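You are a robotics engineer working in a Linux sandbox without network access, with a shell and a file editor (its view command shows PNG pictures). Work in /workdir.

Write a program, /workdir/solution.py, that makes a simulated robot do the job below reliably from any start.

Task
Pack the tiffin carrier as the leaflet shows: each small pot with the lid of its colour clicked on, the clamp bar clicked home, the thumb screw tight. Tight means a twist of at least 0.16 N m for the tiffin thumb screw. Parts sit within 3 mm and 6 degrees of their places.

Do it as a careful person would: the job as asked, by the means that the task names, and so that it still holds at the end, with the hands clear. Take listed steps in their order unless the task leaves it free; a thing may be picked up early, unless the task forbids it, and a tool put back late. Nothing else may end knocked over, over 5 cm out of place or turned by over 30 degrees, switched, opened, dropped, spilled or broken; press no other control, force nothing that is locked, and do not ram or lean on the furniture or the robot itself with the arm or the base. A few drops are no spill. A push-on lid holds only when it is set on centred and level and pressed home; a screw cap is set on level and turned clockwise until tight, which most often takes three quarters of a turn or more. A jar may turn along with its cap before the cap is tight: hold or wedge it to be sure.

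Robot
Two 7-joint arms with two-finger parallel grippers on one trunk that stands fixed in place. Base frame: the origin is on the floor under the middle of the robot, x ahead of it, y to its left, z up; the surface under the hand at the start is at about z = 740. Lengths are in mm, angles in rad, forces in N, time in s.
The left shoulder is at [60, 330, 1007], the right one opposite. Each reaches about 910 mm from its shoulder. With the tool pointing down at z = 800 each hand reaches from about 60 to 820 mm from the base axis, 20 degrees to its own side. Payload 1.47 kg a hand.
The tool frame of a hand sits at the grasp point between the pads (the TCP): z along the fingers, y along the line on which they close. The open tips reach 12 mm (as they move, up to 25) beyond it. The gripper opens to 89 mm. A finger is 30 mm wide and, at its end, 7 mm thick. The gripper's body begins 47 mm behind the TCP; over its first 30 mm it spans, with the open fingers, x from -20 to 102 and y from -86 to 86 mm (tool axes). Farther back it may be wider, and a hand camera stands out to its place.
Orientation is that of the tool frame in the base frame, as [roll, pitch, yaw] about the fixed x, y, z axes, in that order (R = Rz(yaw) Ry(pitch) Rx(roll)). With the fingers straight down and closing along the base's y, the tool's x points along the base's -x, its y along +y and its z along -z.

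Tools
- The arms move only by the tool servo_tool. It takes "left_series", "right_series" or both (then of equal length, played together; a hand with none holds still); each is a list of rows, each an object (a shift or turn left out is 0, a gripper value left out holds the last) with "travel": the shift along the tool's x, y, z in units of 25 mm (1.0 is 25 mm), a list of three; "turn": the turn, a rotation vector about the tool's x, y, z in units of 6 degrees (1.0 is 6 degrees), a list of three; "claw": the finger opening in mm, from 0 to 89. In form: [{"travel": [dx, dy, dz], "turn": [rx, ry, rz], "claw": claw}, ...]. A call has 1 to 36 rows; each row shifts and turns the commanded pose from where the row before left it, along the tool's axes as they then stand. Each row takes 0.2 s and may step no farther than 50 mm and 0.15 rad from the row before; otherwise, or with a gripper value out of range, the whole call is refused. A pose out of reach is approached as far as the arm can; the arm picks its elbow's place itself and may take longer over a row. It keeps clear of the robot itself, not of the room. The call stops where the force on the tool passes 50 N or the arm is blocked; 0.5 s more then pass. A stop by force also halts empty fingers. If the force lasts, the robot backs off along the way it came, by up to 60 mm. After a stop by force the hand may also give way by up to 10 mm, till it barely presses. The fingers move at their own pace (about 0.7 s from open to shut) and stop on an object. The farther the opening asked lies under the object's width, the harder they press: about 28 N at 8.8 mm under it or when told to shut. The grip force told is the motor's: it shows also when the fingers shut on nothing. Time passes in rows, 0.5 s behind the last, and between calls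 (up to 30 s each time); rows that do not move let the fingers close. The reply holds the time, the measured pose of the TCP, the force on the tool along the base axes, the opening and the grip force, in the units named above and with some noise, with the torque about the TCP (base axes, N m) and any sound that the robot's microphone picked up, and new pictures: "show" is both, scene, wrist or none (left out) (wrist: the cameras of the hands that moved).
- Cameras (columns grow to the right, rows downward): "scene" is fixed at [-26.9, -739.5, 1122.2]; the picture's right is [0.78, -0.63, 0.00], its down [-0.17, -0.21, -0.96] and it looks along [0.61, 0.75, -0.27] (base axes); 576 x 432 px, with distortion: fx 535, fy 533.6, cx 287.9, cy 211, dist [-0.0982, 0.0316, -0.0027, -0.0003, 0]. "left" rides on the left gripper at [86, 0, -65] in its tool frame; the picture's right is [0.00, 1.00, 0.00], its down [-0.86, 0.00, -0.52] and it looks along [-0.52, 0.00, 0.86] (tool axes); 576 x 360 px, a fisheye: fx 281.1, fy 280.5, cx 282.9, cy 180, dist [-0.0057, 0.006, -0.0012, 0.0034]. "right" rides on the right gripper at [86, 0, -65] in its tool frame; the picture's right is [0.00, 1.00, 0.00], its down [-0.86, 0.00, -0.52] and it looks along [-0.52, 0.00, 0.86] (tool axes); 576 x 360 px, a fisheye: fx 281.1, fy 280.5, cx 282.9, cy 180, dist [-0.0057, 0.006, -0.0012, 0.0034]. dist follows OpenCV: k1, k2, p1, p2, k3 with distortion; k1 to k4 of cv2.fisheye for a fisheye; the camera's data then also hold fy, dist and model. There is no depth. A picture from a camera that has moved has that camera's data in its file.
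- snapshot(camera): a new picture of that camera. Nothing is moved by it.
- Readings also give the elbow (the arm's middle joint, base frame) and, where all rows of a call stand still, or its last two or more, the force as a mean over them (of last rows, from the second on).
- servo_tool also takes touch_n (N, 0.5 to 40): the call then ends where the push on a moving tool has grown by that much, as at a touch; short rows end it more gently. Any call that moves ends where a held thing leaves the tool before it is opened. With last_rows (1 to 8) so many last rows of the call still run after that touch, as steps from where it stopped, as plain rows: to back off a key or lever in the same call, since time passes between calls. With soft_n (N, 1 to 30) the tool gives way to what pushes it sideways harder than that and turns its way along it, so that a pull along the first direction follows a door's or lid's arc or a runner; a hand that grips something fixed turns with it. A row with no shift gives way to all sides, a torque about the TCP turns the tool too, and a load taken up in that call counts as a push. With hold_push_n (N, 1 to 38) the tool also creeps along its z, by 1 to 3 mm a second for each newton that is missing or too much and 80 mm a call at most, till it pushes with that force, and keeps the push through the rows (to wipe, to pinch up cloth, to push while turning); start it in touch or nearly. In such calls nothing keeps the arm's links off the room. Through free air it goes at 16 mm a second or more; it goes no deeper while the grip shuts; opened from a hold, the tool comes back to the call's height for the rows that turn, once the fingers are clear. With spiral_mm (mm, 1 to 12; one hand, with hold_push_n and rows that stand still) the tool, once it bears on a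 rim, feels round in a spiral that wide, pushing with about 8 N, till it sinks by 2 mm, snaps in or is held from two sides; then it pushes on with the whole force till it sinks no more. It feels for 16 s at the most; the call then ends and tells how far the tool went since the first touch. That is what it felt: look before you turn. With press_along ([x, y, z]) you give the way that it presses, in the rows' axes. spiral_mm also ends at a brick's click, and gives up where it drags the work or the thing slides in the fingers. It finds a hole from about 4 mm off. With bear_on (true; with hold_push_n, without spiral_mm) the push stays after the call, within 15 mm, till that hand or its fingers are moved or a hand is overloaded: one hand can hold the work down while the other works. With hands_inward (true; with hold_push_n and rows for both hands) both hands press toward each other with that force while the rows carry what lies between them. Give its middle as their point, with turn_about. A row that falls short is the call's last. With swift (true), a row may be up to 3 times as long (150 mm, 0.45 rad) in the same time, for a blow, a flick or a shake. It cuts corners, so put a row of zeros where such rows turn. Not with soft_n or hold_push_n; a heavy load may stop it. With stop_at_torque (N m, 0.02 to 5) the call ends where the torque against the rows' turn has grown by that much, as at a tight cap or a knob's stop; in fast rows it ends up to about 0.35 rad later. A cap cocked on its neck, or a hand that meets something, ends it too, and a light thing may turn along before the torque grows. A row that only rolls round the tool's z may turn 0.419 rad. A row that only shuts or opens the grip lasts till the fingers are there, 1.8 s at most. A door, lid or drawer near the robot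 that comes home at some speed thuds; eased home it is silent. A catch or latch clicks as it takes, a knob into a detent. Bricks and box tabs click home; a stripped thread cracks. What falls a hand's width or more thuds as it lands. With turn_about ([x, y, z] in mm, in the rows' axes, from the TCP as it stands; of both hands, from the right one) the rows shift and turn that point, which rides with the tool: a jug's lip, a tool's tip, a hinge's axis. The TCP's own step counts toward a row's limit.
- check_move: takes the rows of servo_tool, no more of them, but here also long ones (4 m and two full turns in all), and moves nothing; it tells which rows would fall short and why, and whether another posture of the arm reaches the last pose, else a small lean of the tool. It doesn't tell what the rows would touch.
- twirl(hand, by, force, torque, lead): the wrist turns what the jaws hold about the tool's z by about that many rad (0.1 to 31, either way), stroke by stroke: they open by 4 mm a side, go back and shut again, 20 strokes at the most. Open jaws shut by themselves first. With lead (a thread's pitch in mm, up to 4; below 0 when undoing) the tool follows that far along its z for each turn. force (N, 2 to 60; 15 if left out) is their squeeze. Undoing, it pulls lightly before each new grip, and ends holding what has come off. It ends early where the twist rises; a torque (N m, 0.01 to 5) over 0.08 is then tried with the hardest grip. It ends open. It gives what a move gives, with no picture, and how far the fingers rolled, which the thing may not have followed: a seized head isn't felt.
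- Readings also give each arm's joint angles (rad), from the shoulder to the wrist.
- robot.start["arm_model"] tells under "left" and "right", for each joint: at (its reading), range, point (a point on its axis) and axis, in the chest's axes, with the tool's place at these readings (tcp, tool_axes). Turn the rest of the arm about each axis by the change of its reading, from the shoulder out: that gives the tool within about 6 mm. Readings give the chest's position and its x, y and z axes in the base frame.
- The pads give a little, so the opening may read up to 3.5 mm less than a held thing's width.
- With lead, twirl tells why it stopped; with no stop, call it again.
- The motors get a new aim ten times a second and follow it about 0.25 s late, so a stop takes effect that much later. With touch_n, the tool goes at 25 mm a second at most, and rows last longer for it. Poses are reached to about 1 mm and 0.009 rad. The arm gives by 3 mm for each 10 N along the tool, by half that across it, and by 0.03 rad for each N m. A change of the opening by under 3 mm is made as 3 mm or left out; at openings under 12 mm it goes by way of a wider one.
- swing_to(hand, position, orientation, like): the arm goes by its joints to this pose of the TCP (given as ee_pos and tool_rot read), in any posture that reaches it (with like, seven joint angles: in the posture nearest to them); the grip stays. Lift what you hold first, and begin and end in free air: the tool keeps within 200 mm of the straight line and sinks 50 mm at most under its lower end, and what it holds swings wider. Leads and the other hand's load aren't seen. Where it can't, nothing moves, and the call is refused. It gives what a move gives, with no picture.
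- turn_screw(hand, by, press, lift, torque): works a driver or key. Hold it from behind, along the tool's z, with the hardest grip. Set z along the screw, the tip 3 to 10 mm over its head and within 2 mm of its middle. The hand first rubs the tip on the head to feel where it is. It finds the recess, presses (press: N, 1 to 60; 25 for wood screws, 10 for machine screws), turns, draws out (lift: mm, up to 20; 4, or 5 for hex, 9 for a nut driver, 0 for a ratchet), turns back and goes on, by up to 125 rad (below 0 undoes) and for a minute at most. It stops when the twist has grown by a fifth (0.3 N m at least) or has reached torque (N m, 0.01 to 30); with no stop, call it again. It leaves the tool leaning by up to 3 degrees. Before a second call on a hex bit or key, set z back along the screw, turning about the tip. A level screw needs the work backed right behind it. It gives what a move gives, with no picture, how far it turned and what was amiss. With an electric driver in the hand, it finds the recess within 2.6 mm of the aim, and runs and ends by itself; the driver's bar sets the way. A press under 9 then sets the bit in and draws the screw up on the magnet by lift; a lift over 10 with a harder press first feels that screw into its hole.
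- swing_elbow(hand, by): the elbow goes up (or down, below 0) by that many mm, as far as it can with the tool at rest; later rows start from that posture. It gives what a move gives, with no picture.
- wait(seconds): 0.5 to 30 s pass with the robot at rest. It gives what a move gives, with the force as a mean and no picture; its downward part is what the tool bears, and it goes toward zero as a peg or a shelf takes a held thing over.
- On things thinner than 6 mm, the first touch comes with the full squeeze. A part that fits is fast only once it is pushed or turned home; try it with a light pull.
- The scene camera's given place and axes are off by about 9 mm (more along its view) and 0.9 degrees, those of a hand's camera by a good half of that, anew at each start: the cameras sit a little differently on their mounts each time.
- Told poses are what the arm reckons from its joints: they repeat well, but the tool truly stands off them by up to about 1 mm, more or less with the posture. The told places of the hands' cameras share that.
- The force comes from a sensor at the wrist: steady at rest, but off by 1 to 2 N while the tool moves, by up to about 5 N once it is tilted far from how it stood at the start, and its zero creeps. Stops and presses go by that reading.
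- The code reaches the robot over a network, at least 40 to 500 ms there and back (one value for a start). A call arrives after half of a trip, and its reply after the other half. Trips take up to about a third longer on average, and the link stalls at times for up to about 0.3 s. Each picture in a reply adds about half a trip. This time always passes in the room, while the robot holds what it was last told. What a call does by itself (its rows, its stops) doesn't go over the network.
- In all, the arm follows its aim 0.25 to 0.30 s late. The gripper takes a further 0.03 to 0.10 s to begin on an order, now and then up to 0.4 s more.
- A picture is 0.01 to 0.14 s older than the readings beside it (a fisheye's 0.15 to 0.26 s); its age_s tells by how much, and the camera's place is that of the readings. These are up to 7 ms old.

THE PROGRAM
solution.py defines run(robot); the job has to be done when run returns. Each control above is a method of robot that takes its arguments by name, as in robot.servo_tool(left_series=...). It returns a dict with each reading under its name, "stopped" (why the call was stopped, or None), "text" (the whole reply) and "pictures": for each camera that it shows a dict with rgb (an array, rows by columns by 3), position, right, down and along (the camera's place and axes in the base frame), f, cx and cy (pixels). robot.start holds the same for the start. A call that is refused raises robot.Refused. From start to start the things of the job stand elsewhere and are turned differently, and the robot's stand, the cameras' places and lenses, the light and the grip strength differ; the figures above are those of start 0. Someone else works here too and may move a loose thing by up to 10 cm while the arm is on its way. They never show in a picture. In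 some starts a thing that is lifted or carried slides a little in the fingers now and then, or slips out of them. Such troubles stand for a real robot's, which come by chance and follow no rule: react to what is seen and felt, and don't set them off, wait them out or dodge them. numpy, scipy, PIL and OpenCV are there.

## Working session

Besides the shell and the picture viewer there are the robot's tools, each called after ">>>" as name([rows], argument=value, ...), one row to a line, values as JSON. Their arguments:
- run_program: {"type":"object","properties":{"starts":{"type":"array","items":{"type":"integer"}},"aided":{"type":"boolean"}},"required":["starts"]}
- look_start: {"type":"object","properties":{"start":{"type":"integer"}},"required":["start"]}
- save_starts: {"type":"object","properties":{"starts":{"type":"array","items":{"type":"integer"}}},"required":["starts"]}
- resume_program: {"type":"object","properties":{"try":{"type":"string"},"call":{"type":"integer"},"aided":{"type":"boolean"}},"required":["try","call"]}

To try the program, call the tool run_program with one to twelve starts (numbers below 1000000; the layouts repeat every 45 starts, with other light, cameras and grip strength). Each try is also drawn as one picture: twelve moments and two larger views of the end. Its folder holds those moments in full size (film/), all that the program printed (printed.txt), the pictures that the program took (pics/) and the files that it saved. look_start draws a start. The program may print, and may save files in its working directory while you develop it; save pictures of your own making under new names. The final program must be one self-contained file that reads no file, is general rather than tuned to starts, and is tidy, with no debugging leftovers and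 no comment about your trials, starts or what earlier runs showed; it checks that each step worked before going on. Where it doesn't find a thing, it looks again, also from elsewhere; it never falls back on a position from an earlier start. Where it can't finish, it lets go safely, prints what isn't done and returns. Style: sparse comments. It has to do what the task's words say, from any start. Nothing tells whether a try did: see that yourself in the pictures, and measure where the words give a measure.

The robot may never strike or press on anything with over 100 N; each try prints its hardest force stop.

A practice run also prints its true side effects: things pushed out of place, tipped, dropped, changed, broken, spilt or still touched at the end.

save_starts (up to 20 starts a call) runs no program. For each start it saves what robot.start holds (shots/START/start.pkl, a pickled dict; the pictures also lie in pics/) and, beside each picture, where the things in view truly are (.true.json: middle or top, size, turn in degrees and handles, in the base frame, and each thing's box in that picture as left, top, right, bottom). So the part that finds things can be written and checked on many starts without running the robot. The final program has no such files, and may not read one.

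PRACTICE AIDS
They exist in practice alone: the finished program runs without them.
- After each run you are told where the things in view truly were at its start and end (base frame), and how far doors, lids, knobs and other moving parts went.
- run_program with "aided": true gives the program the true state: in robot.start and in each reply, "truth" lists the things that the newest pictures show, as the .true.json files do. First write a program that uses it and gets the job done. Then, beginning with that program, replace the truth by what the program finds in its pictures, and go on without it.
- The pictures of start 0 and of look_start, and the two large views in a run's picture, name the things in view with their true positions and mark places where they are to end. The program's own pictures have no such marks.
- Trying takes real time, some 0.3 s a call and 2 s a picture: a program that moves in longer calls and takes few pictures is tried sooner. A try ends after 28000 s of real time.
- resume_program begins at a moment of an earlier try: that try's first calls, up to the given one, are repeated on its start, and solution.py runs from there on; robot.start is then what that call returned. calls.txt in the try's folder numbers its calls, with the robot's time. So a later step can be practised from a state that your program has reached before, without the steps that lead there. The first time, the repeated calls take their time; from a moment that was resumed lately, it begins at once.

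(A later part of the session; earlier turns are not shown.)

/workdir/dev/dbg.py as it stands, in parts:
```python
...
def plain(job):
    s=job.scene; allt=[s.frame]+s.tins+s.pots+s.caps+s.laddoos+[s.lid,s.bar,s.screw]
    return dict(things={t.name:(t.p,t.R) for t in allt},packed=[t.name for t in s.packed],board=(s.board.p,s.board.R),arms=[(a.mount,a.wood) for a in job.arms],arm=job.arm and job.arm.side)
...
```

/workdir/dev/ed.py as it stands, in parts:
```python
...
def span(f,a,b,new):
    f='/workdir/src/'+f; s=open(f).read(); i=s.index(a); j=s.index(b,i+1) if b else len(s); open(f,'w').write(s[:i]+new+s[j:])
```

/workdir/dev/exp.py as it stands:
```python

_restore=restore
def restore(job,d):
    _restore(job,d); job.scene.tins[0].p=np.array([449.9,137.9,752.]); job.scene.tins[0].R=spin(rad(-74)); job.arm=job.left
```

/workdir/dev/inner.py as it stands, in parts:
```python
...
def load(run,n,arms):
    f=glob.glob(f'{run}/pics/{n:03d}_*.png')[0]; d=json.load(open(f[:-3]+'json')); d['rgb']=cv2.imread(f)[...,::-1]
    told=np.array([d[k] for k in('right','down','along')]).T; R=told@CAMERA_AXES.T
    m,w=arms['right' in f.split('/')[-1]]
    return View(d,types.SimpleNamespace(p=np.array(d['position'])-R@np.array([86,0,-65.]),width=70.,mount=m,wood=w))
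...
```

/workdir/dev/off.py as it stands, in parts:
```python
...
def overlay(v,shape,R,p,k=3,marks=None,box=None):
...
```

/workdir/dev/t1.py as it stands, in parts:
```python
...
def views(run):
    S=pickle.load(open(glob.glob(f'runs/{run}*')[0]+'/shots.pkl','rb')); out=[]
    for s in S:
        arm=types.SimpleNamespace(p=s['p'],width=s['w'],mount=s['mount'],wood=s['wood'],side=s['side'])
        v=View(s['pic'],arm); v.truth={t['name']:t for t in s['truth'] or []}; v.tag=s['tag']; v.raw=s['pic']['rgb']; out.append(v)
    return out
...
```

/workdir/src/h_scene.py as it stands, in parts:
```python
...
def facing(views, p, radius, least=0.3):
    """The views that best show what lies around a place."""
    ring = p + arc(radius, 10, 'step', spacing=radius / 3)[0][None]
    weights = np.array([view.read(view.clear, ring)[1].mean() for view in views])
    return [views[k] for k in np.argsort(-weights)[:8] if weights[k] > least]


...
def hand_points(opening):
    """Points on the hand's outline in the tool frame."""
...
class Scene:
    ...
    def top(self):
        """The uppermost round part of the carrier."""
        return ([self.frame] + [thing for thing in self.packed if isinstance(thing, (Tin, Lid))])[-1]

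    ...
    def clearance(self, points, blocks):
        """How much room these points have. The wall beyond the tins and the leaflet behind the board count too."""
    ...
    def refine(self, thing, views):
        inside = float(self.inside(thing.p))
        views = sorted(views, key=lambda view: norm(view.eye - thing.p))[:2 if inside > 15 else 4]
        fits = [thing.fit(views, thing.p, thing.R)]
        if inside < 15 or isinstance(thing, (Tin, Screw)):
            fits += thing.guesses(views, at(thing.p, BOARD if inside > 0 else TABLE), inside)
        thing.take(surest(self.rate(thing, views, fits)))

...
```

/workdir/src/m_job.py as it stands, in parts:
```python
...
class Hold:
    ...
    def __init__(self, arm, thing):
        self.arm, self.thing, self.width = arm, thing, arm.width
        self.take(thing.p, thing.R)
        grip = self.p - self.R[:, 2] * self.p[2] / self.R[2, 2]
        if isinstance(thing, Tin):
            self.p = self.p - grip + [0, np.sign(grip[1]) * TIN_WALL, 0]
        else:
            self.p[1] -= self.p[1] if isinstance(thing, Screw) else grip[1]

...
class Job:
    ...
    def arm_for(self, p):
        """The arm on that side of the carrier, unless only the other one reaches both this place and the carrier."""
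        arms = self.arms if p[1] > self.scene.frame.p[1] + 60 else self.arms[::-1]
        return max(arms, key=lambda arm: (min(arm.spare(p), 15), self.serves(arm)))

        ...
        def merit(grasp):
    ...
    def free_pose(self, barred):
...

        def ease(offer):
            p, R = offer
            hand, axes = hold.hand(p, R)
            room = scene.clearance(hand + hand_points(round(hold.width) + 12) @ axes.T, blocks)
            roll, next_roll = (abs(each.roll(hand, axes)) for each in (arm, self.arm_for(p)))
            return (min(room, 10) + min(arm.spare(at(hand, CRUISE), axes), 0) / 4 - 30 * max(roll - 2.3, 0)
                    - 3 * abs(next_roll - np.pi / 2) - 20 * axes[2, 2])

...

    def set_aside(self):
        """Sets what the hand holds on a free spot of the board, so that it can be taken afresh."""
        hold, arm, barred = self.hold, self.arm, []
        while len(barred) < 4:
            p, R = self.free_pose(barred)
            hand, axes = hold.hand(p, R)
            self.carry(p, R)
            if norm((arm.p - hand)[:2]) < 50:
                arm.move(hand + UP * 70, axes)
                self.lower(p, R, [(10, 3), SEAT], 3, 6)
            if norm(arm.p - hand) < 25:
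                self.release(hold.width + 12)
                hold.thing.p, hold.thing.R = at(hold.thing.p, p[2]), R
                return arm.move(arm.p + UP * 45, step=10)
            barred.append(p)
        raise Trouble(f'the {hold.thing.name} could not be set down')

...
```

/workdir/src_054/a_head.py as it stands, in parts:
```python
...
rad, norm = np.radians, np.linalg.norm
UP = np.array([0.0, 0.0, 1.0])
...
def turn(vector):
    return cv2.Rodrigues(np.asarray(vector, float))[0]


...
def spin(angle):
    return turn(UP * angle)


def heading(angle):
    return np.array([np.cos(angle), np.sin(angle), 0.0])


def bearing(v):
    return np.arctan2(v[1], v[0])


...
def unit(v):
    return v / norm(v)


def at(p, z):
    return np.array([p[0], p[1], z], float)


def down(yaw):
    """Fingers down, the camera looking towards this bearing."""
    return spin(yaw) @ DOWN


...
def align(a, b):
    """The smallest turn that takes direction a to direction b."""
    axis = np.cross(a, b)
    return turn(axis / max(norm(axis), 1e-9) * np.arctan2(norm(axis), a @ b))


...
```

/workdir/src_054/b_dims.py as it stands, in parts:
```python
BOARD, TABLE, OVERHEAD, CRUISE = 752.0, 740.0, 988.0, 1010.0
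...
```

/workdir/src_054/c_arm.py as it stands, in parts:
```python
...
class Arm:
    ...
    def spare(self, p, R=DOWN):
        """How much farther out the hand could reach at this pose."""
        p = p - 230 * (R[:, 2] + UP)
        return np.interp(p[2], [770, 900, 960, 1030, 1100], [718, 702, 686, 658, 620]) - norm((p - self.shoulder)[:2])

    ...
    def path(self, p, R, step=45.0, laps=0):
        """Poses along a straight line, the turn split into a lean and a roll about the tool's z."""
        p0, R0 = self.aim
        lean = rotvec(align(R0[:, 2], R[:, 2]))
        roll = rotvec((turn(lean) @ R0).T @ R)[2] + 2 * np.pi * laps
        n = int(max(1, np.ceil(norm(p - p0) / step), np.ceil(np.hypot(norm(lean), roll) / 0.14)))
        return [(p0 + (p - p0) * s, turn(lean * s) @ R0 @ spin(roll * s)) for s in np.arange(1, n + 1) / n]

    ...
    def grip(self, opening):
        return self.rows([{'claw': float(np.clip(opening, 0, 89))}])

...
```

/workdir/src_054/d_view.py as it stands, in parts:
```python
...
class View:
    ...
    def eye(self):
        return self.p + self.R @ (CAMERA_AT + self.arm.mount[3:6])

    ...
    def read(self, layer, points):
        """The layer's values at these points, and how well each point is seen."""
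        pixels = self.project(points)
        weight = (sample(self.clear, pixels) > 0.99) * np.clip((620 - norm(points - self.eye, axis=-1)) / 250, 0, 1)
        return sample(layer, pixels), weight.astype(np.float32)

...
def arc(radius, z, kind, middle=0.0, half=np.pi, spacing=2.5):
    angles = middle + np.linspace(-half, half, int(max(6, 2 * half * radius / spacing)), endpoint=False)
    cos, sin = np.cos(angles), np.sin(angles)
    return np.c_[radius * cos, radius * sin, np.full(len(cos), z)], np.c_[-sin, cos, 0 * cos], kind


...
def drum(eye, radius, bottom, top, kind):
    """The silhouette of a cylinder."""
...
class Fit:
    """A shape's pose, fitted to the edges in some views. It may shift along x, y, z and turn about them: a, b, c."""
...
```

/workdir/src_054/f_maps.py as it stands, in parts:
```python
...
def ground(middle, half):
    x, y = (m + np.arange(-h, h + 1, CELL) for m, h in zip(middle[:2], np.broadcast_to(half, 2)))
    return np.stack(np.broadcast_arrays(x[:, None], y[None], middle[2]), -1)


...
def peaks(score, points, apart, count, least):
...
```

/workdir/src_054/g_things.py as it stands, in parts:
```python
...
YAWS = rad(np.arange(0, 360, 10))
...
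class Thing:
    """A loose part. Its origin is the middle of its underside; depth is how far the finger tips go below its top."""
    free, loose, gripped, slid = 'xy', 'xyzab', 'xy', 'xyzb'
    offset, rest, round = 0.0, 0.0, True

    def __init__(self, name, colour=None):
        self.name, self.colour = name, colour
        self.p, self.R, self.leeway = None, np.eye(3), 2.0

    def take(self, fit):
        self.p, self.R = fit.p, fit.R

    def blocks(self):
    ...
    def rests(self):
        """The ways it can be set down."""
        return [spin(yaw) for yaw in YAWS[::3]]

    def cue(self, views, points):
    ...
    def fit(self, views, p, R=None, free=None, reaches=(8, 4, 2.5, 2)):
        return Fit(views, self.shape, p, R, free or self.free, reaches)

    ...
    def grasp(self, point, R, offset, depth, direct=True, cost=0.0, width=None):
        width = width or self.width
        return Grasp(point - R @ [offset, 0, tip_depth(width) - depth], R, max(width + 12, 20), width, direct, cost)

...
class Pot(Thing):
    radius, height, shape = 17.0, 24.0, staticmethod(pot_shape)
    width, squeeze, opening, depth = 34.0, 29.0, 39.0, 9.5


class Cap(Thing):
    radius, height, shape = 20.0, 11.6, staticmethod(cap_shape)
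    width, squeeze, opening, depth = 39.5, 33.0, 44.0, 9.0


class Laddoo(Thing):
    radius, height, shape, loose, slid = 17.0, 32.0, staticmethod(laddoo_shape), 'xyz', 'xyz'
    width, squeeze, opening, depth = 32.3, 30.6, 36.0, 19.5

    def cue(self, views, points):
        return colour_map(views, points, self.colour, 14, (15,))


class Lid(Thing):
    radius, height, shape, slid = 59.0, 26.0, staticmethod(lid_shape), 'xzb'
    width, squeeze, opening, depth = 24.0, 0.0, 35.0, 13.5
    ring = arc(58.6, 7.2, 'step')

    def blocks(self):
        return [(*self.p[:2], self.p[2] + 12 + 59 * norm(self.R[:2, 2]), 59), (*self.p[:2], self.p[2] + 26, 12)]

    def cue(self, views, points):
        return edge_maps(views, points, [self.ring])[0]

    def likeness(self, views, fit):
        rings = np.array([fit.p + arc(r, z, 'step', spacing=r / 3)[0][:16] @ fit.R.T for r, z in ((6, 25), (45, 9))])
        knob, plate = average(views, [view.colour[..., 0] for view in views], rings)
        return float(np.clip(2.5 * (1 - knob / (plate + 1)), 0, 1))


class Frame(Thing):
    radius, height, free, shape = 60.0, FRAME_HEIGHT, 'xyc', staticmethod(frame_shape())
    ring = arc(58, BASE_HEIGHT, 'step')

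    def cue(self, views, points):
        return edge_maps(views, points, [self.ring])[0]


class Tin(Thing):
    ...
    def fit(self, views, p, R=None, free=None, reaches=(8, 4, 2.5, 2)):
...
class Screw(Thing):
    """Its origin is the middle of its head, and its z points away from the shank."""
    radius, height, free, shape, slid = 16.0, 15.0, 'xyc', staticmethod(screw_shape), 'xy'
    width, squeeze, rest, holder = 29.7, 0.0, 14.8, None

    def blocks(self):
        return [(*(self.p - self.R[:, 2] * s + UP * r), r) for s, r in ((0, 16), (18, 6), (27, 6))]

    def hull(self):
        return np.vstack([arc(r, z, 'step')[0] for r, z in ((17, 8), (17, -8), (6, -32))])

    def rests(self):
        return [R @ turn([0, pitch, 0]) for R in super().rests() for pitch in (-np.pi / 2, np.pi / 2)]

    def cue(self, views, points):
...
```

```bash
cd /workdir; cat > dev/crop28.py <<'E'
import json,glob,sys,numpy as np,cv2
from PIL import Image
run=sys.argv[1]; P=np.array(eval(sys.argv[2]),float)
out=[]
for f in sorted(glob.glob(f'runs/{run}/pics/*_[lr]*.json')):
    if 'true' in f: continue
    d=json.load(open(f))
    A=np.array([d['right'],d['down'],d['along']]).T; v=(P-np.array(d['position']))@A
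    r=np.hypot(v[0],v[1]); a=np.arctan2(r,v[2])
    if a>0.95: continue
    u=v[:2]/r*a*d['f']+[d['cx'],d['cy']]
    if not(25<u[0]<550 and 25<u[1]<335): continue
    out.append((np.linalg.norm(v),f,u,d['position']))
out.sort(key=lambda o:o[0])
tiles=[];seen=[]
for dist,f,u,pos in out:
    if any(np.linalg.norm(np.array(pos)-s)<15 for s in seen): continue
    seen.append(np.array(pos))
    im=np.array(Image.open(f[:-5]+'.png').convert('RGB'))
    h=int(55*280/dist)
    M=np.array([[130/h,0,130-u[0]*130/h],[0,130/h,130-u[1]*130/h]])
    t=cv2.warpAffine(im,M,(260,260),flags=cv2.INTER_CUBIC)
    t=np.clip(t*1.5,0,255).astype(np.uint8)
    cv2.putText(t,f.split('/')[-1][:-5]+' %d'%dist,(2,12),0,0.45,(255,255,0),1)
    cv2.putText(t,str(np.round(pos).astype(int)),(2,255),0,0.45,(255,255,0),1)
    tiles.append(t)
    if len(tiles)==12: break
while len(tiles)%4: tiles.append(0*tiles[0])
Image.fromarray(np.vstack([np.hstack(tiles[i:i+4]) for i in range(0,len(tiles),4)])).save('dev/a.png')
E
python3 dev/crop28.py 055_start28 "[253,-245,757]"
grep -l '"tilt": [1-9][0-9]' shots/*/pics/000_scene.true.json | head -50; python3 - <<'E'
import json,glob
for s in sorted(glob.glob('/workdir/shots/*'),key=lambda s:int(s.split('/')[-1])):
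    seen={}
    for f in glob.glob(s+'/pics/*.true.json'):
        d=json.load(open(f))
        for t in (d if isinstance(d,list) else d.get('things',d)):
            if t.get('tilt',0)>3 and 'screw' not in t['name'] and 'leaflet' not in t['name']: seen[t['name']]=(t['tilt'],t['centre'])
    print(s.split('/')[-1],seen)
E
```

```text
shots/0/pics/000_scene.true.json
shots/1/pics/000_scene.true.json
shots/10/pics/000_scene.true.json
shots/11/pics/000_scene.true.json
shots/12/pics/000_scene.true.json
shots/13/pics/000_scene.true.json
shots/14/pics/000_scene.true.json
shots/15/pics/000_scene.true.json
shots/16/pics/000_scene.true.json
shots/17/pics/000_scene.true.json
shots/18/pics/000_scene.true.json
shots/19/pics/000_scene.true.json
shots/2/pics/000_scene.true.json
shots/28/pics/000_scene.true.json
shots/3/pics/000_scene.true.json
shots/4/pics/000_scene.true.json
shots/5/pics/000_scene.true.json
shots/6/pics/000_scene.true.json
shots/7/pics/000_scene.true.json
shots/8/pics/000_scene.true.json
shots/9/pics/000_scene.true.json
0 {}
1 {}
2 {}
3 {'laddoo': (45, [290.0, -407.0, 758.0])}
4 {}
5 {}
6 {'rice tin': (13, [621.0, 162.0, 774.0])}
7 {}
8 {}
9 {}
10 {'egg curry tin': (13, [378.0, 476.0, 774.0])}
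11 {}
12 {}
13 {'egg curry tin': (11, [327.0, 483.0, 772.0])}
14 {'egg curry tin': (12, [301.0, 429.0, 773.0])}
15 {}
16 {}
17 {}
18 {}
19 {'laddoo': (36, [261.0, -428.0, 757.0])}
28 {'chutney pot': (90, [253.0, -245.0, 757.0]), 'tiffin lid': (11, [627.0, -292.0, 763.0])}
```

View /workdir/dev/a.png

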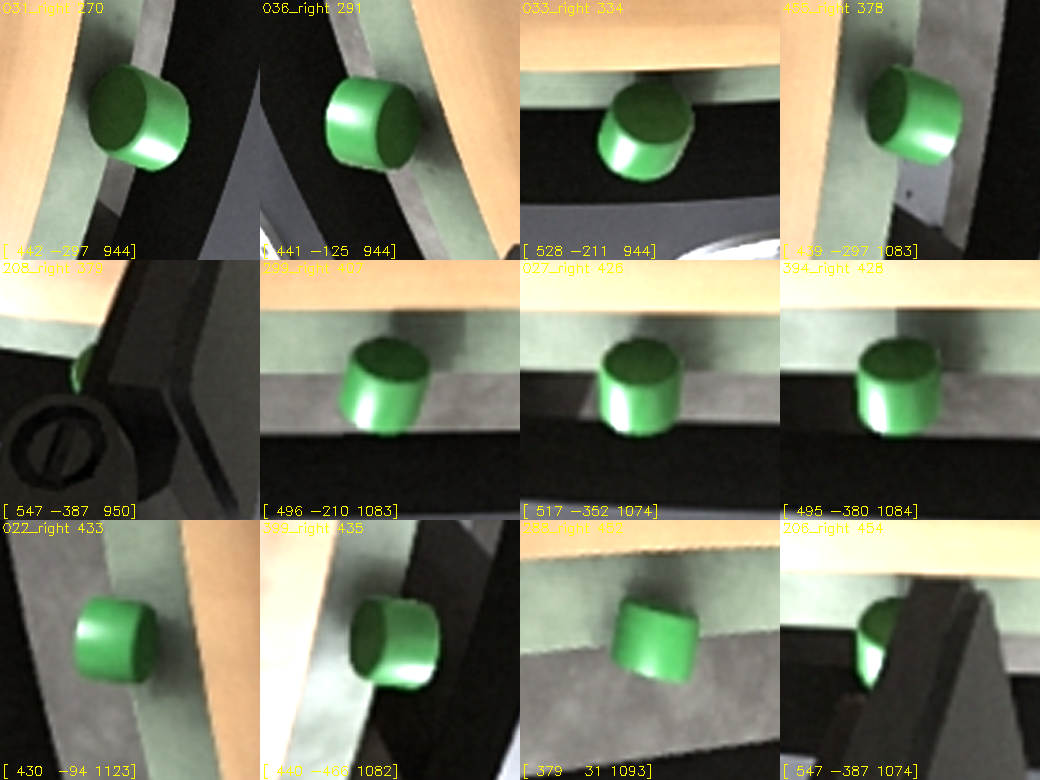

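```bash
cd /workdir; python3 dev/crop28.py 055_start28 "[454,-387,764]"; cp dev/a.png dev/b.png; cat dev/mk.py; cat dev/t1.py | head -60; grep -n "chutney pot:" runs/055_start26/* -r | head -3; python3 - <<'E'
import json
d=json.load(open('/workdir/shots/9/pics/000_scene.true.json'))
print([(t['name'],t['centre']) for t in (d if isinstance(d,list) else d['things']) if 'pot' in t['name']])
E
ls runs | grep -E "start(9|54|99)$"
```

```text
import sys,glob,pickle,base64,py_compile
# usage: mk.py final | mk.py [last] [run step]
src=''.join(open(f).read() for f in sorted(glob.glob('/workdir/src/*.py')))
a=sys.argv[1:]
if a!=['final']:
    res=None
    if len(a)>1:
        st=pickle.load(open(glob.glob(f'/workdir/runs/{a[1]}*')[0]+'/states.pkl','rb'))[int(a[2])]
        res=base64.b64encode(pickle.dumps(st)).decode(); print('resume at call',st[1])
    src+=f'\nRESUME={res!r}\nLAST={a[0] if a else 99}\n'+open('/workdir/dev/dbg.py').read()
import os
if os.environ.get('EXP'): src+=open('/workdir/dev/exp.py').read()
open('/workdir/solution.py','w').write(src); py_compile.compile('/workdir/solution.py',doraise=True)
import sys; sys.path.insert(0,'dev')
from off import *
import types
def views(run):
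    S=pickle.load(open(glob.glob(f'runs/{run}*')[0]+'/shots.pkl','rb')); out=[]
    for s in S:
        arm=types.SimpleNamespace(p=s['p'],width=s['w'],mount=s['mount'],wood=s['wood'],side=s['side'])
        v=View(s['pic'],arm); v.truth={t['name']:t for t in s['truth'] or []}; v.tag=s['tag']; v.raw=s['pic']['rgb']; out.append(v)
    return out
if __name__=='__main__':
  for run,tag,name,z in (('020','c70','rice tin',758.3),('020','c96','dal tin',798.3),('020','c121','egg curry tin',838.3),('025',-1,'dal tin',798.3)):
    V=views(run); v=V[-1] if tag==-1 else [v for v in V if v.tag==tag][0]
    t=v.truth[name]
    f=Fit([v],tin_shape,[447,90,z],spin(rad(-91)),'xyzabc',(6,3,2,2))
    print(name,t['centre'],t['tilt'],'fit',(f.p+f.R[:,2]*22).round(1),np.degrees(f.R[:2,2]).round(1),round(f.score,2),f.count)
[('chutney pot', [283.0, -384.0, 764.0]), ('pickle pot', [302.0, 94.0, 764.0]), ('chutney pot lid', [244.0, 41.0, 758.0]), ('pickle pot lid', [358.0, -67.0, 758.0])]
034_start9
045_start54
052_start99
```

View /workdir/dev/b.png

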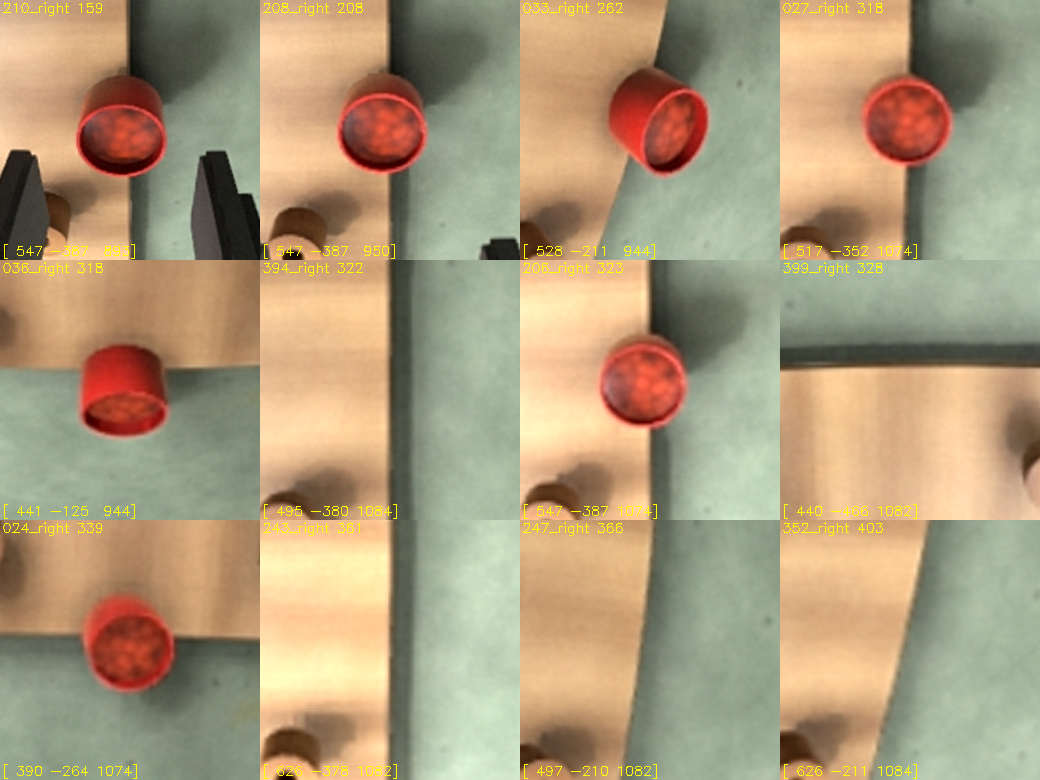

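```bash
cd /workdir; cat dev/dbg.py; cat dev/off.py; cat dev/ed.py; python3 dev/mk.py 4
```

```text
# ======== dev wrapper
import pickle, base64, time, traceback
np.set_printoptions(precision=1, suppress=True, linewidth=220)
SHOTS=[]; TRUTH={}; LOG=open('log.txt','w'); NCALL=[0]
def log(*a): print(*a,file=LOG); LOG.flush()
def both(*a): print(*a); log(*a)
_call=Arm.call
def call(self,control,**args):
    r=_call(self,control,**args); NCALL[0]+=1
    seen=set()
    for t in r.get('truth') or []:
        if t['name'] not in seen: TRUTH[t['name']]=[]
        seen.add(t['name']); TRUTH[t['name']].append(t)
    n=len(args.get(self.side+'_series',[]))
    extra=[l[:110] for l in r['text'].split('\n') if not l.startswith(('left_','right_','chest','clock','stopped','stops so','picture')) and 'joints allow' not in l and l.strip()]
    log(f"  c{NCALL[0]} {self.side[0]} {control[:5]} n{n}",{k:v for k,v in args.items() if 'series' not in k and k!='hand'} or '','p',self.p,'yaw %.0f lean %.0f'%(np.degrees(wrap(yaw_of(self.R))),np.degrees(np.arccos(np.clip(-self.R[2,2],-1,1)))),'F',self.force,'T%.2f'%self.reading('torque')[2],'w',self.width,self.reading('grasp_force'),'q7 %.1f'%self.q[6],'E%d,%d,%d'%tuple(self.reading('elbow')),(r['stopped'] or '')[:90],extra or '')
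    if control=='twirl': log('     TEXT',r['text'].split('right_elbow' if self.side=='right' else 'left_elbow')[-1].replace('\n',' | ')[-200:])
    if args.get('show'):
        pic=dict(r['pictures'][self.side])
        SHOTS.append(dict(tag=f'c{NCALL[0]}',side=self.side,pic=pic,p=self.p,R=self.R,w=self.width,truth=r.get('truth'),mount=self.mount.copy(),wood=self.wood))
        log('  shot',len(SHOTS)-1)
    return r
Arm.call=call
NAME={'lid':'tiffin lid','clamp bar':'tiffin clamp bar','thumb screw':'tiffin thumb screw','frame':'tiffin frame','first laddoo':'laddoo','second laddoo':'laddoo'}
def err(t,p=None,R=None):
    p=t.p if p is None else p; R=t.R if R is None else R
    if p is None: return 'MISSING'
    c=p+R[:,2]*{Screw:-12,Bar:8,Frame:104}.get(type(t),t.height/2)
    tilt=np.degrees(np.arccos(np.clip(R[2,2],-1,1)))
    ts=TRUTH.get(NAME.get(t.name,t.name))
    if not ts: return f'{p} tilt {tilt:.0f}'
    x=min(ts,key=lambda x:norm((x['centre']-c)[:2]))
    dy=wrap(np.degrees(bearing(R[:,0]))-x['yaw'],180) if isinstance(t,(Tin,Bar,Frame)) else 0
    return f"{p} err {c-x['centre']} dyaw {dy:.1f} tilt {tilt:.0f}/{x['tilt']}"
def wrapm(cls,name,after):
    f=getattr(cls,name)
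    def g(self,*a,**k):
        r=f(self,*a,**k); after(self,r,*a,**k); return r
    setattr(cls,name,g)
wrapm(Thing,'take',lambda s,r,fit:log('    take',s.name,err(s),'sc %.2f n %d'%(fit.score,fit.count)))
wrapm(Hold,'measure',lambda s,r,v:log('    hold',s.thing.name,s.p,'ax',np.degrees(s.R[:2,2]),err(s.thing,*s.pose)))
wrapm(Job,'choose_grasp',lambda s,r,arm,t,f:log('     grasp',t.name,(g:=r[0]).p,'yaw %.0f lean %.0f'%(np.degrees(wrap(yaw_of(g.R))),np.degrees(np.arcsin(g.R[2,0]))),g.direct,g.width,'room %.1f'%r[1]))
wrapm(Scene,'still_there',lambda s,r,t,*v:r or log('    NOT THERE',t.name,err(t)))
wrapm(Scene,'search',lambda s,r,ts,*a,**k:log('    search',[t.name for t in ts] if len(ts)<3 else 'all','missing',[t.name for t in r]))
wrapm(Scene,'follow_carrier',lambda s,r,v:log('    carrier',r,s.top.name,err(s.top)))
wrapm(Job,'nested',lambda s,r,t,*a:log('    nested',r,LASTFIT[0],err(t)))
wrapm(Job,'in_compartment',lambda s,r,t,sh,a:log('    compartment',r,t.p-s.compartment(a),err(t)))
LASTFIT=[None]
wrapm(Job,'lift',lambda s,r:log('    lifted',s.hold.thing.name,'by',s.hold.pose[0]-s.hold.thing.p,'inward',s.scene.inward(s.hold.thing.p,s.hold.thing.radius+40)[:2]))
wrapm(Job,'touch',lambda s,r,p,R:log('    touch',p,'met %.1f'%r))
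wrapm(Job,'find_inside',lambda s,r,t,*a:isinstance(t,Cap) and log('    capoff',t.name,(t.p-s.compartment(0 if 'pickle' in t.name else np.pi))[:2]))
wrapm(Job,'lower',lambda s,r,p,*a:log('    lower',r,'want',p,'got',s.hold.pose[0]))
for nm in ('hunt','set_aside'):
    def mk(nm,f):
        def g(self,*a): both('  !!',nm,*[getattr(x,'name','') for x in a]); return f(self,*a)
        return g
    setattr(Job,nm,mk(nm,getattr(Job,nm)))
_init=Trouble.__init__
Trouble.__init__=lambda s,*a:(both('  !! TROUBLE',NCALL[0],str(a[0])[:100]),_init(s,*a))[1]
def dump(job):
    b=job.scene.board
    if b is not None: b.marks=[]
    return dict(scene={k:v for k,v in job.scene.__dict__.items()},arms=[(a.mount,a.wood) for a in job.arms],arm=job.arm and job.arm.side)
def plain(job):
    s=job.scene; allt=[s.frame]+s.tins+s.pots+s.caps+s.laddoos+[s.lid,s.bar,s.screw]
    return dict(things={t.name:(t.p,t.R) for t in allt},packed=[t.name for t in s.packed],board=(s.board.p,s.board.R),arms=[(a.mount,a.wood) for a in job.arms],arm=job.arm and job.arm.side)
def restore(job,d):
    s=job.scene; allt={t.name:t for t in [s.frame]+s.loose}
    for n,(p,R) in d['things'].items(): allt[n].p,allt[n].R=p,R
    for n in d['packed']: s.pack(allt[n])
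    s.board=Fit([],board_shape,*d['board']); s.screw.holder=s.board.p+s.board.R@FIXTURES[0][:3]
    for a,(m,w) in zip(job.arms,d['arms']): a.mount,a.wood=m,w
    job.arm={'left':job.left,'right':job.right,None:None}[d['arm']]
STATES={}
_steps=Job.steps
def steps(job):
    out=[]; L=_steps(job); first=0
    if RESUME:
        first,c,d=pickle.loads(base64.b64decode(RESUME)); restore(job,d); NCALL[0]=c
    for k,(words,f,args,vital) in enumerate(L):
        def g(*a,k=k,f=f,words=words):
            log('STEP',k,words); t=time.time()
            r=f(*a)
            STATES[k+1]=(k+1,NCALL[0],plain(job)); pickle.dump(STATES,open('states.pkl','wb'))
            if k==0:
                for a_ in job.arms: log('    mount',a_.mount*[573,573,573,10,10,10,1000]/10)
                for t_ in [job.scene.frame]+job.scene.loose: log('    found',t_.name,err(t_))
            log('DONE',k,'call',NCALL[0],'%.0fs'%(time.time()-t),err(a[0]) if a else '')
            return r
        if first<=k<LAST: out.append(Step(words,g,args,vital))
    return out
Job.steps=steps
_run=run
def run(robot):
    t=time.time()
    try: _run(robot)
    except Exception: both(traceback.format_exc()[-900:])
    both('steps done',max(STATES,default=0),'calls',NCALL[0],'shots',len(SHOTS),'%.0fs'%(time.time()-t))
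    for s in SHOTS: s['pic']={k:v for k,v in s['pic'].items()}
    pickle.dump(SHOTS,open('shots.pkl','wb'))

_fit=Fit.__init__
def fit_init(self,views,shape,p,R=None,free='xy',reaches=(8,4,2.5,2),axes=np.eye(3),pivot=0.0):
    _fit(self,views,shape,p,R,free,reaches,axes,pivot)
    if 'zab' in free: LASTFIT[0]=(self.p,np.degrees(self.R[:2,2]),round(self.score,2))
    if axes is not None and not np.allclose(axes,np.eye(3)):
        log('      fit',free,reaches[0],'sc %.2f n %d'%(self.score,self.count),'dp',axes.T@(self.p-p),'dr',np.degrees(axes.T@rotvec(self.R@R.T)))
Fit.__init__=fit_init
import pickle,sys,types,glob,time
for f in sorted(glob.glob('src/*.py')):
    if f<'src/m': exec(open(f).read())
sys.path.insert(0,'dev'); from show import sheet
np.set_printoptions(precision=2,suppress=True,linewidth=200)
RUNS={int(p.split('start')[1]):p for p in glob.glob('runs/018_*')+glob.glob('runs/019_*')}
class FakeArm:
    def __init__(s,side): s.mount=np.zeros(7); s.wood=WOOD; s.side=side
def load(path):
    arms={s:FakeArm(s) for s in('left','right')}
    S=pickle.load(open(path+'/shots.pkl','rb')); V=[]; T={}
    for s in S:
        a=arms[s['side']]; a.p=s['p']; a.width=s['w']
        v=View(s['pic'],a); v.raw=s['pic']['rgb']; v.tag=s['tag']; v.truth=s.get('truth'); V.append(v)
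        for t in s.get('truth') or []: T[(t['name'],tuple(t['centre']))]=t
    return V,list(T.values()),arms
def overlay(v,shape,R,p,k=3,marks=None,box=None):
    cs=shape(R.T@(v.eye-p)); uv=np.vstack([v.project(p+c[0]@R.T) for c in cs])
    im=cv2.resize(v.raw,None,fx=k,fy=k,interpolation=cv2.INTER_CUBIC)
    for u in uv: cv2.circle(im,tuple(((u+.5)*k-.5).round().astype(int).tolist()),1,(0,255,255),-1)
    if box:
        c=((uv.min(0)+uv.max(0))/2*k).astype(int); im=np.pad(im,((box,box),(box,box),(0,0))); c=np.clip(c,0,[576*k,360*k])+box
        im=im[c[1]-box//2:c[1]+box//2,c[0]-box//2:c[0]+box//2]
    return im[::-1,::-1].copy()
def sub(f,a,b):
    f='/workdir/src/'+f; s=open(f).read(); assert s.count(a)==1,(f,a,s.count(a)); open(f,'w').write(s.replace(a,b))
def span(f,a,b,new):
    f='/workdir/src/'+f; s=open(f).read(); i=s.index(a); j=s.index(b,i+1) if b else len(s); open(f,'w').write(s[:i]+new+s[j:])
```

>>> run_program(starts=[28], aided=true)

```text
start 28: the program ran to its end; ended at 330 s after 136 calls; force stops 0; side effects: none; picture: runs/058_start28/film.png
truly, at the start (base frame, mm): rice tin middle [535.0, 215.0, 774.0], turned -90.0 degrees; dal tin middle [554.0, 402.0, 774.0], turned -55.0 degrees; egg curry tin middle [334.0, 394.0, 774.0], turned -77.0 degrees; divided tin middle [370.0, 215.0, 774.0], turned -90.0 degrees; chutney pot middle [253.0, -245.0, 757.0], turned 81.0 degrees; laddoo middle [385.0, -120.0, 768.0], turned 50.0 degrees; pickle pot middle [454.0, -387.0, 764.0], turned -94.0 degrees; laddoo middle [349.0, -33.0, 768.0], turned -54.0 degrees; tiffin lid middle [627.0, -292.0, 763.0], turned -97.0 degrees; chutney pot lid middle [292.0, 49.0, 758.0], turned 111.0 degrees; pickle pot lid middle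 [303.0, -131.0, 758.0], turned -12.0 degrees; tiffin clamp bar middle [535.0, -305.0, 770.0], turned -90.0 degrees; tiffin thumb screw middle [463.0, -208.0, 767.0], turned 13.0 degrees; tiffin frame middle [500.0, 40.0, 856.0], turned -90.0 degrees; tiffin parts board middle [450.0, 40.0, 757.0], turned -90.0 degrees; tiffin leaflet middle [810.0, 108.0, 873.0], turned -75.0 degrees
truly, at the end (base frame, mm): rice tin middle [500.0, 40.0, 780.0], turned 90.0 degrees; dal tin middle [500.0, 40.0, 820.0], turned -90.0 degrees; egg curry tin middle [500.0, 40.0, 860.0], turned 90.0 degrees; divided tin middle [370.0, 215.0, 774.0], turned -90.0 degrees; chutney pot middle [253.0, -245.0, 757.0], turned 81.0 degrees; laddoo middle [385.0, -120.0, 768.0], turned 50.0 degrees; pickle pot middle [454.0, -387.0, 764.0], turned -94.0 degrees; laddoo middle [349.0, -33.0, 768.0], turned -54.0 degrees; tiffin lid middle [628.0, -292.0, 763.0], turned -97.0 degrees; chutney pot lid middle [292.0, 49.0, 758.0], turned 111.0 degrees; pickle pot lid middle [303.0, -131.0, 758.0], turned -12.0 degrees; tiffin clamp bar middle [535.0, -305.0, 770.0], turned -90.0 degrees; tiffin thumb screw middle [463.0, -208.0, 767.0], turned 13.0 degrees
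  !! hunt chutney pot
steps done 4 calls 136 shots 42 420s
```

```bash
cd /workdir; cp -r src src_058; python3 - <<'E'
import sys; sys.path.insert(0,'dev'); from ed import *
sub('g_things.py',"""    offset, rest, round = 0.0, 0.0, True
""","""    offset, round, lying = 0.0, True, False
""")
sub('g_things.py','''        """The ways it can be set down."""
        return [spin(yaw) for yaw in YAWS[::3]]
''','''        """The ways it can be set down, each with the height of its origin and a cost."""
        return [(0.0, np.eye(3), 0.0)]
''')
sub('g_things.py','''    width, squeeze, opening, depth = 34.0, 29.0, 39.0, 9.5

''','''    width, squeeze, opening, depth = 34.0, 29.0, 39.0, 9.5
    lying = property(lambda self: self.R[2, 2] < 0.5)

    def blocks(self):
        return [(*(self.p + self.R[:, 2] * 12 + UP * 17), 21)] if self.lying else super().blocks()

    def rests(self):
        """Upright; on its edge, so that it settles upright; or on its side."""
        tilts = [(0, 0)] + [(way * tilt, cost) for way in (-1, 1) for tilt, cost in ((15, 6), (30, 12), (90, 45))]
        return [(self.radius * abs(np.sin(rad(tilt))), turn([0, rad(tilt), 0]), cost) for tilt, cost in tilts]

    def mouth(self, views, fit):
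        """From 1 where the ends look as the fit has them to -1 where they look swapped: only the bottom is plain."""
        disc = ground(np.zeros(3), 14).reshape(-1, 3)
        disc, votes = disc[norm(disc, axis=1) < 14.1], []
        slopes = disc + UP
        for view in views:
            for way, middle in ((-1, fit.p), (1, fit.p + fit.R[:, 2] * self.height)):
                light, weight = view.read(view.colour[..., 0], (middle + disc @ fit.R.T)[None])
                pattern = np.std(light[0] - slopes @ np.linalg.lstsq(slopes, light[0], rcond=None)[0])
                facing_eye = way * unit(view.eye - middle) @ fit.R[:, 2]
                votes.append((way * np.clip(pattern / (light.mean() + 5) / 0.03 - 2, -1, 1),
                              weight.min() * max(facing_eye - 0.35, 0)))
        votes, weights = np.array(votes).T
        return votes @ weights / (weights.sum() + 0.1)

    def likeness(self, views, fit):
        return super().likeness(views, fit) * (0.7 + 0.2 * self.mouth(views, fit) if fit.R[2, 2] < 0.5 else 1)

    def guesses(self, views, p, inside):
        fits = super().guesses(views, p, inside)
        for floor in [z for z, may in ((BOARD, inside > -8), (TABLE, inside < 0)) if may]:
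            for yaw in YAWS[::3]:
                R = spin(yaw) @ turn([0, np.pi / 2, 0])
                fits.append(self.fit(views, at(p, floor + self.radius) - R[:, 2] * 12, R, 'xyc'))
        return fits

    def grasps(self):
        """A hand can stand a lying pot up only if its camera is on the side of the mouth, so that it ends on top."""
        if not self.lying:
            yield from super().grasps()
            return
        axis = self.R[:, 2]
        for way, lean, cost in ((-1, -30, 0), (-1, -15, 1), (-1, 0, 2), (1, 0, 20)):
            R = down(bearing(way * axis)) @ turn([0, rad(lean), 0])
            yield self.grasp(self.p + axis * 15, R, 0, 7 + lean / 10, False, cost)

''')
sub('g_things.py',"""    width, squeeze, rest, holder = 29.7, 0.0, 14.8, None
""","""    width, squeeze, holder, lying = 29.7, 0.0, None, True
""")
sub('g_things.py',"""        return [R @ turn([0, pitch, 0]) for R in super().rests() for pitch in (-np.pi / 2, np.pi / 2)]
""","""        return [(14.8, turn([0, pitch, 0]), 0.0) for pitch in (-np.pi / 2, np.pi / 2)]
""")
sub('h_scene.py',"if inside < 15 or isinstance(thing, (Tin, Screw)):","if inside < 15 or thing.lying or isinstance(thing, Tin):")
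sub('m_job.py',"self.p[1] -= self.p[1] if isinstance(thing, Screw) else grip[1]","self.p[1] -= self.p[1] if thing.lying else grip[1]")
E
cat > dev/t28.py <<'E'
from t1 import *
V=views('058_start28'); print(len(V))
pot=Pot('chutney pot','green')
p=np.array([253,-245,740.])
seen=facing(V,p,17); print([v.tag for v in seen])
for vs in [seen]+[[v] for v in seen]:
    t=time.time(); fits=pot.guesses(vs,p+[4,3,0],-32)
    rows=[(f.score*pot.likeness(vs,f),f.score,(f.p+f.R[:,2]*12).round(1),f.R[:,2].round(2),round(pot.mouth(vs,f),2)) for f in fits]
    rows.sort(key=lambda r:-r[0])
    print([v.tag for v in vs],'%.2fs'%(time.time()-t))
    for r in rows[:2]+[r for r in rows if r[3]@rows[0][3]<-0.8][:1]+[r for r in rows if r[3][2]>.5][:1]: print('   %.2f %.2f'%r[:2],*r[2:])
E
timeout 300 python3 dev/t28.py; grep -n "chutney pot " runs/058_start28/log.txt | head
```

```text
42
['c19', 'c28', 'c26', 'c24', 'c61', 'c57', 'c51', 'c21']
['c19', 'c28', 'c26', 'c24', 'c61', 'c57', 'c51', 'c21'] 0.65s
   0.36 0.42 [ 250.9 -243.7  757. ] [ 0.99 -0.15  0.  ] 0.75
   0.35 0.42 [ 250.9 -243.7  757. ] [ 0.99 -0.16  0.  ] 0.76
   0.22 0.39 [ 253.2 -244.2  757. ] [-0.98  0.21  0.  ] -0.71
   0.16 0.16 [ 257.7 -245.1  752. ] [0. 0. 1.] 0.97
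['c19'] 0.09s
   0.48 0.72 [ 248.6 -238.6  757. ] [-0.98  0.19  0.  ] -0.14
   0.30 0.43 [ 250.3 -238.5  757. ] [-0.45  0.89  0.  ] 0.0
   0.14 0.19 [ 261.  -240.3  757. ] [ 0.99 -0.13  0.  ] 0.04
   0.24 0.24 [ 256.5 -240.1  752. ] [0. 0. 1.] 0.85
['c28'] 0.09s
   0.73 0.93 [ 246.4 -241.4  757. ] [-0.99  0.13  0.  ] 0.44
   0.22 0.32 [ 261.5 -239.4  757. ] [ 0.06 -1.    0.  ] 0.0
   0.21 0.24 [ 257.4 -240.2  757. ] [0.95 0.31 0.  ] 0.79
   0.20 0.20 [ 255.3 -240.5  752. ] [0. 0. 1.] 0.74
['c26'] 0.09s
   0.70 0.81 [ 250.3 -241.8  757. ] [ 0.99 -0.14  0.  ] 0.81
   0.68 0.78 [ 250.3 -241.7  757. ] [ 0.99 -0.14  0.  ] 0.81
   0.66 0.83 [ 253.8 -242.6  757. ] [-0.98  0.19  0.  ] 0.5
   0.24 0.24 [ 258.4 -242.9  752. ] [0. 0. 1.] 0.67
['c24'] 0.09s
   0.64 0.80 [ 251.2 -249.9  757. ] [-0.99  0.16  0.  ] 0.51
   0.49 0.58 [ 248.7 -249.2  757. ] [ 0.99 -0.15  0.  ] 0.78
   0.49 0.58 [ 248.7 -249.2  757. ] [ 0.99 -0.15  0.  ] 0.78
   0.15 0.15 [ 260.8 -244.8  752. ] [0. 0. 1.] 0.78
['c61'] 0.09s
   0.62 0.76 [ 250.9 -244.6  757. ] [ 0.99 -0.16  0.  ] 0.56
   0.62 0.76 [ 250.9 -244.6  757. ] [ 0.99 -0.16  0.  ] 0.56
   0.45 0.76 [ 253.1 -245.   757. ] [-0.98  0.18  0.  ] -0.55
   0.58 0.58 [ 250.  -244.3  752. ] [0. 0. 1.] 0.83
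['c57'] 0.09s
   0.68 0.83 [ 250.9 -243.9  757. ] [ 0.99 -0.15  0.  ] 0.64
   0.68 0.83 [ 250.9 -243.9  757. ] [ 0.99 -0.15  0.  ] 0.64
   0.47 0.79 [ 253.4 -244.4  757. ] [-0.98  0.18  0.  ] -0.54
   0.26 0.26 [ 267.7 -242.8  752. ] [0. 0. 1.] 0.81
['c51'] 0.09s
   0.63 0.76 [ 251.1 -243.7  757. ] [ 0.99 -0.17  0.  ] 0.65
   0.63 0.76 [ 251.1 -243.7  757. ] [ 0.99 -0.17  0.  ] 0.65
   0.40 0.70 [ 253.2 -244.3  757. ] [-0.98  0.2   0.  ] -0.66
   0.30 0.30 [ 266.2 -250.2  752. ] [0. 0. 1.] 0.77
['c21'] 0.10s
   0.67 0.80 [ 253.9 -239.7  757. ] [ 0.99 -0.16  0.  ] 0.68
   0.67 0.79 [ 253.9 -239.7  757. ] [ 0.99 -0.16  0.  ] 0.68
   0.47 0.79 [ 256.5 -240.3  757. ] [-0.98  0.21  0.  ] -0.49
   0.54 0.54 [ 251.6 -238.5  752. ] [0. 0. 1.] 0.74
74:    take chutney pot lid [291.8  49.2 752. ] err [-0.2  0.2 -0.2] dyaw 0.0 tilt 0/0 sc 0.93 n 575
104:    take chutney pot [298.2  39.6 752. ] err [ 45.2 284.6   7. ] dyaw 0.0 tilt 0/90 sc 0.54 n 246
114:    found chutney pot [298.2  39.6 752. ] err [ 45.2 284.6   7. ] dyaw 0.0 tilt 0/90
116:    found chutney pot lid [292.2  49.  752. ] err [ 0.2 -0.  -0.2] dyaw 0.0 tilt 0/0
```

```bash
cd /workdir; cat > dev/t28.py <<'E'
from t1 import *
from PIL import Image
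V=views('058_start28'); print(len(V))
for v in V:
    last=[u for u in V if u.arm.side==v.arm.side][-1]; v.arm.mount=last.arm.mount; v.arm.wood=last.arm.wood
pot=Pot('chutney pot','green')
p=np.array([253,-245,740.])
seen=facing(V,p,17); print([v.tag for v in seen])
ax=heading(rad(171)); R=align(UP,ax)
tiles=[]
for v in seen:
    f=Fit([v],lambda e:drum(e,16.9,1.7,24.1,'hue'),p+UP*17-ax*12,R,'xyc')
    print(v.tag,(f.p+f.R[:,2]*12).round(1),f.R[:,2],round(f.score,2),'facing %.2f'%(unit(v.eye-f.p)@f.R[:,2]))
    im=overlay(v,lambda e:drum(e,16.9,1.7,24.1,'hue')+[arc(16.9,1.7,'step')],f.R,f.p,k=6,box=260)
    tiles.append(np.clip(im*1.5,0,255).astype(np.uint8))
Image.fromarray(np.vstack([np.hstack(tiles[:4]),np.hstack(tiles[4:8])])).save('dev/a.png')
f=Fit(seen,lambda e:drum(e,16.9,1.7,24.1,'hue'),p+UP*17-ax*12,R,'xyc'); print((f.p+f.R[:,2]*12).round(1),f.R[:,2],round(f.score,2))
E
timeout 300 python3 dev/t28.py
```

```text
42
['c19', 'c28', 'c26', 'c24', 'c61', 'c57', 'c21', 'c51']
c19 [ 253.5 -244.8  757. ] [-0.98  0.18 -0.  ] 0.85 facing -0.39
c28 [ 253.2 -245.   757. ] [-0.99  0.15 -0.  ] 0.9 facing -0.57
c26 [ 252.4 -245.1  757. ] [-0.98  0.19 -0.  ] 0.89 facing -0.78
c24 [ 252.2 -244.6  757. ] [-0.99  0.15 -0.  ] 0.86 facing -0.69
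c61 [ 252.8 -245.   757. ] [-0.98  0.18 -0.  ] 0.89 facing -0.48
c57 [ 252.9 -244.2  757. ] [-0.98  0.18 -0.  ] 0.9 facing -0.55
c21 [ 252.8 -244.3  757. ] [-0.98  0.2  -0.  ] 0.92 facing -0.64
c51 [ 253.  -244.2  757. ] [-0.98  0.21 -0.  ] 0.91 facing -0.60
[ 253.  -244.8  757. ] [-0.98  0.18 -0.  ] 0.87
```

View /workdir/dev/a.png

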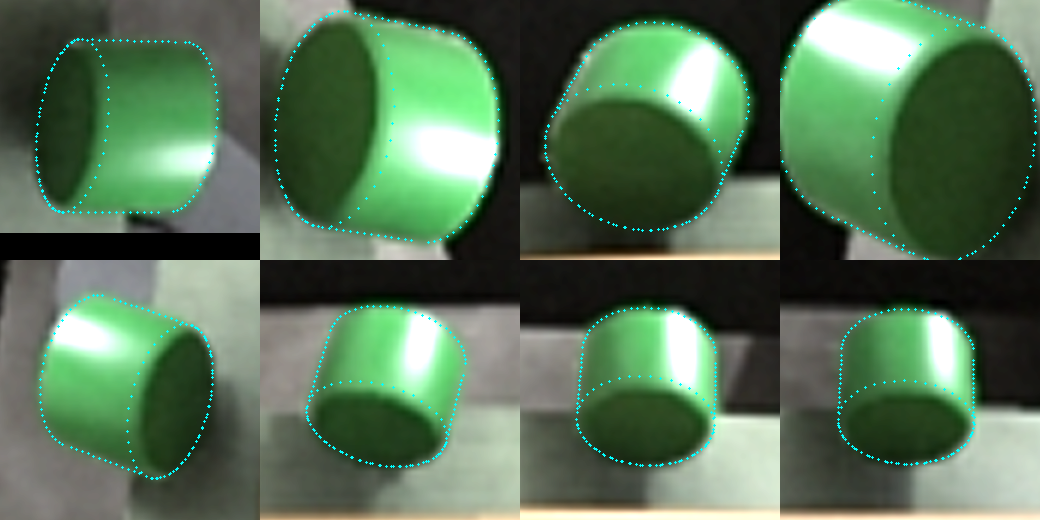

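```bash
cd /workdir; python3 - <<'E'
import sys; sys.path.insert(0,'dev'); from ed import *
span('g_things.py','    def mouth(','    def likeness(self, views, fit):\n        return super()','''    def mouth(self, views, fit):
        """From 1 where the ends look as the fit has them to -1 where they look swapped: only the bottom is plain."""
        disc = ground(np.zeros(3), 10).reshape(-1, 3)
        disc, votes = disc[norm(disc, axis=1) < 10.1], []
        slopes = disc + UP
        for view in views:
            for way in (-1, 1):
                middle = fit.p + fit.R[:, 2] * (12.9 + 12 * way)
                light, weight = view.read(view.colour[..., 0], (middle + disc @ fit.R.T)[None])
                pattern = np.std(light[0] - slopes @ np.linalg.lstsq(slopes, light[0], rcond=None)[0])
                facing_eye = way * unit(view.eye - middle) @ fit.R[:, 2]
                votes.append((way * np.clip(pattern / (light.mean() + 5) / 0.02 - 2, -1, 1),
                              weight.min() * max(facing_eye - 0.4, 0)))
        votes, weights = np.array(votes).T
        return votes @ weights / (weights.sum() + 0.1)

''')
span('m_job.py','''        def ease(offer):''','''    def set_aside(''','''        def offers():
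            for best in peaks(merit - merit.min() + 1, spots, 25, 8, 0.5):
                for (height, tilt, cost), yaw in product(thing.rests(), YAWS[::3]):
                    p, R = spots[best] + UP * height, spin(yaw) @ tilt
                    hand, axes = hold.hand(p, R)
                    if axes[2, 2] < -0.4:
                        yield merit[best] - cost + ease(hand, axes), p, R

        def ease(hand, axes):
            room = scene.clearance(hand + hand_points(round(hold.width) + 12) @ axes.T, blocks)
            roll, next_roll = (abs(each.roll(hand, axes)) for each in (arm, self.arm_for(hand)))
            return (min(room, 10) + 5 * min(room - 4, 0) + min(arm.spare(at(hand, CRUISE), axes), 0) / 4
                    + arm.elbow_room(hand, axes) - 30 * max(roll - 2.3, 0) - 3 * abs(next_roll - np.pi / 2)
                    - 20 * axes[2, 2])

        return max(offers(), key=lambda offer: offer[0], default=(0, None, None))[1:]

''')
E
grep -n "axes\[2, 2\]\|import" src/*.py
```

```text
src/a_head.py:2:import copy
src/a_head.py:3:from collections import namedtuple
src/a_head.py:4:from functools import lru_cache
src/a_head.py:6:import cv2
src/a_head.py:7:import numpy as np
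src/a_head.py:8:from scipy.spatial.transform import Rotation
src/m_job.py:269:        if max(axes[2, 2], arm.R[2, 2]) > -0.8 and angle_between(axes, arm.R) > 0.3:
src/m_job.py:314:                    if axes[2, 2] < -0.4:
src/m_job.py:322:                    - 20 * axes[2, 2])
```

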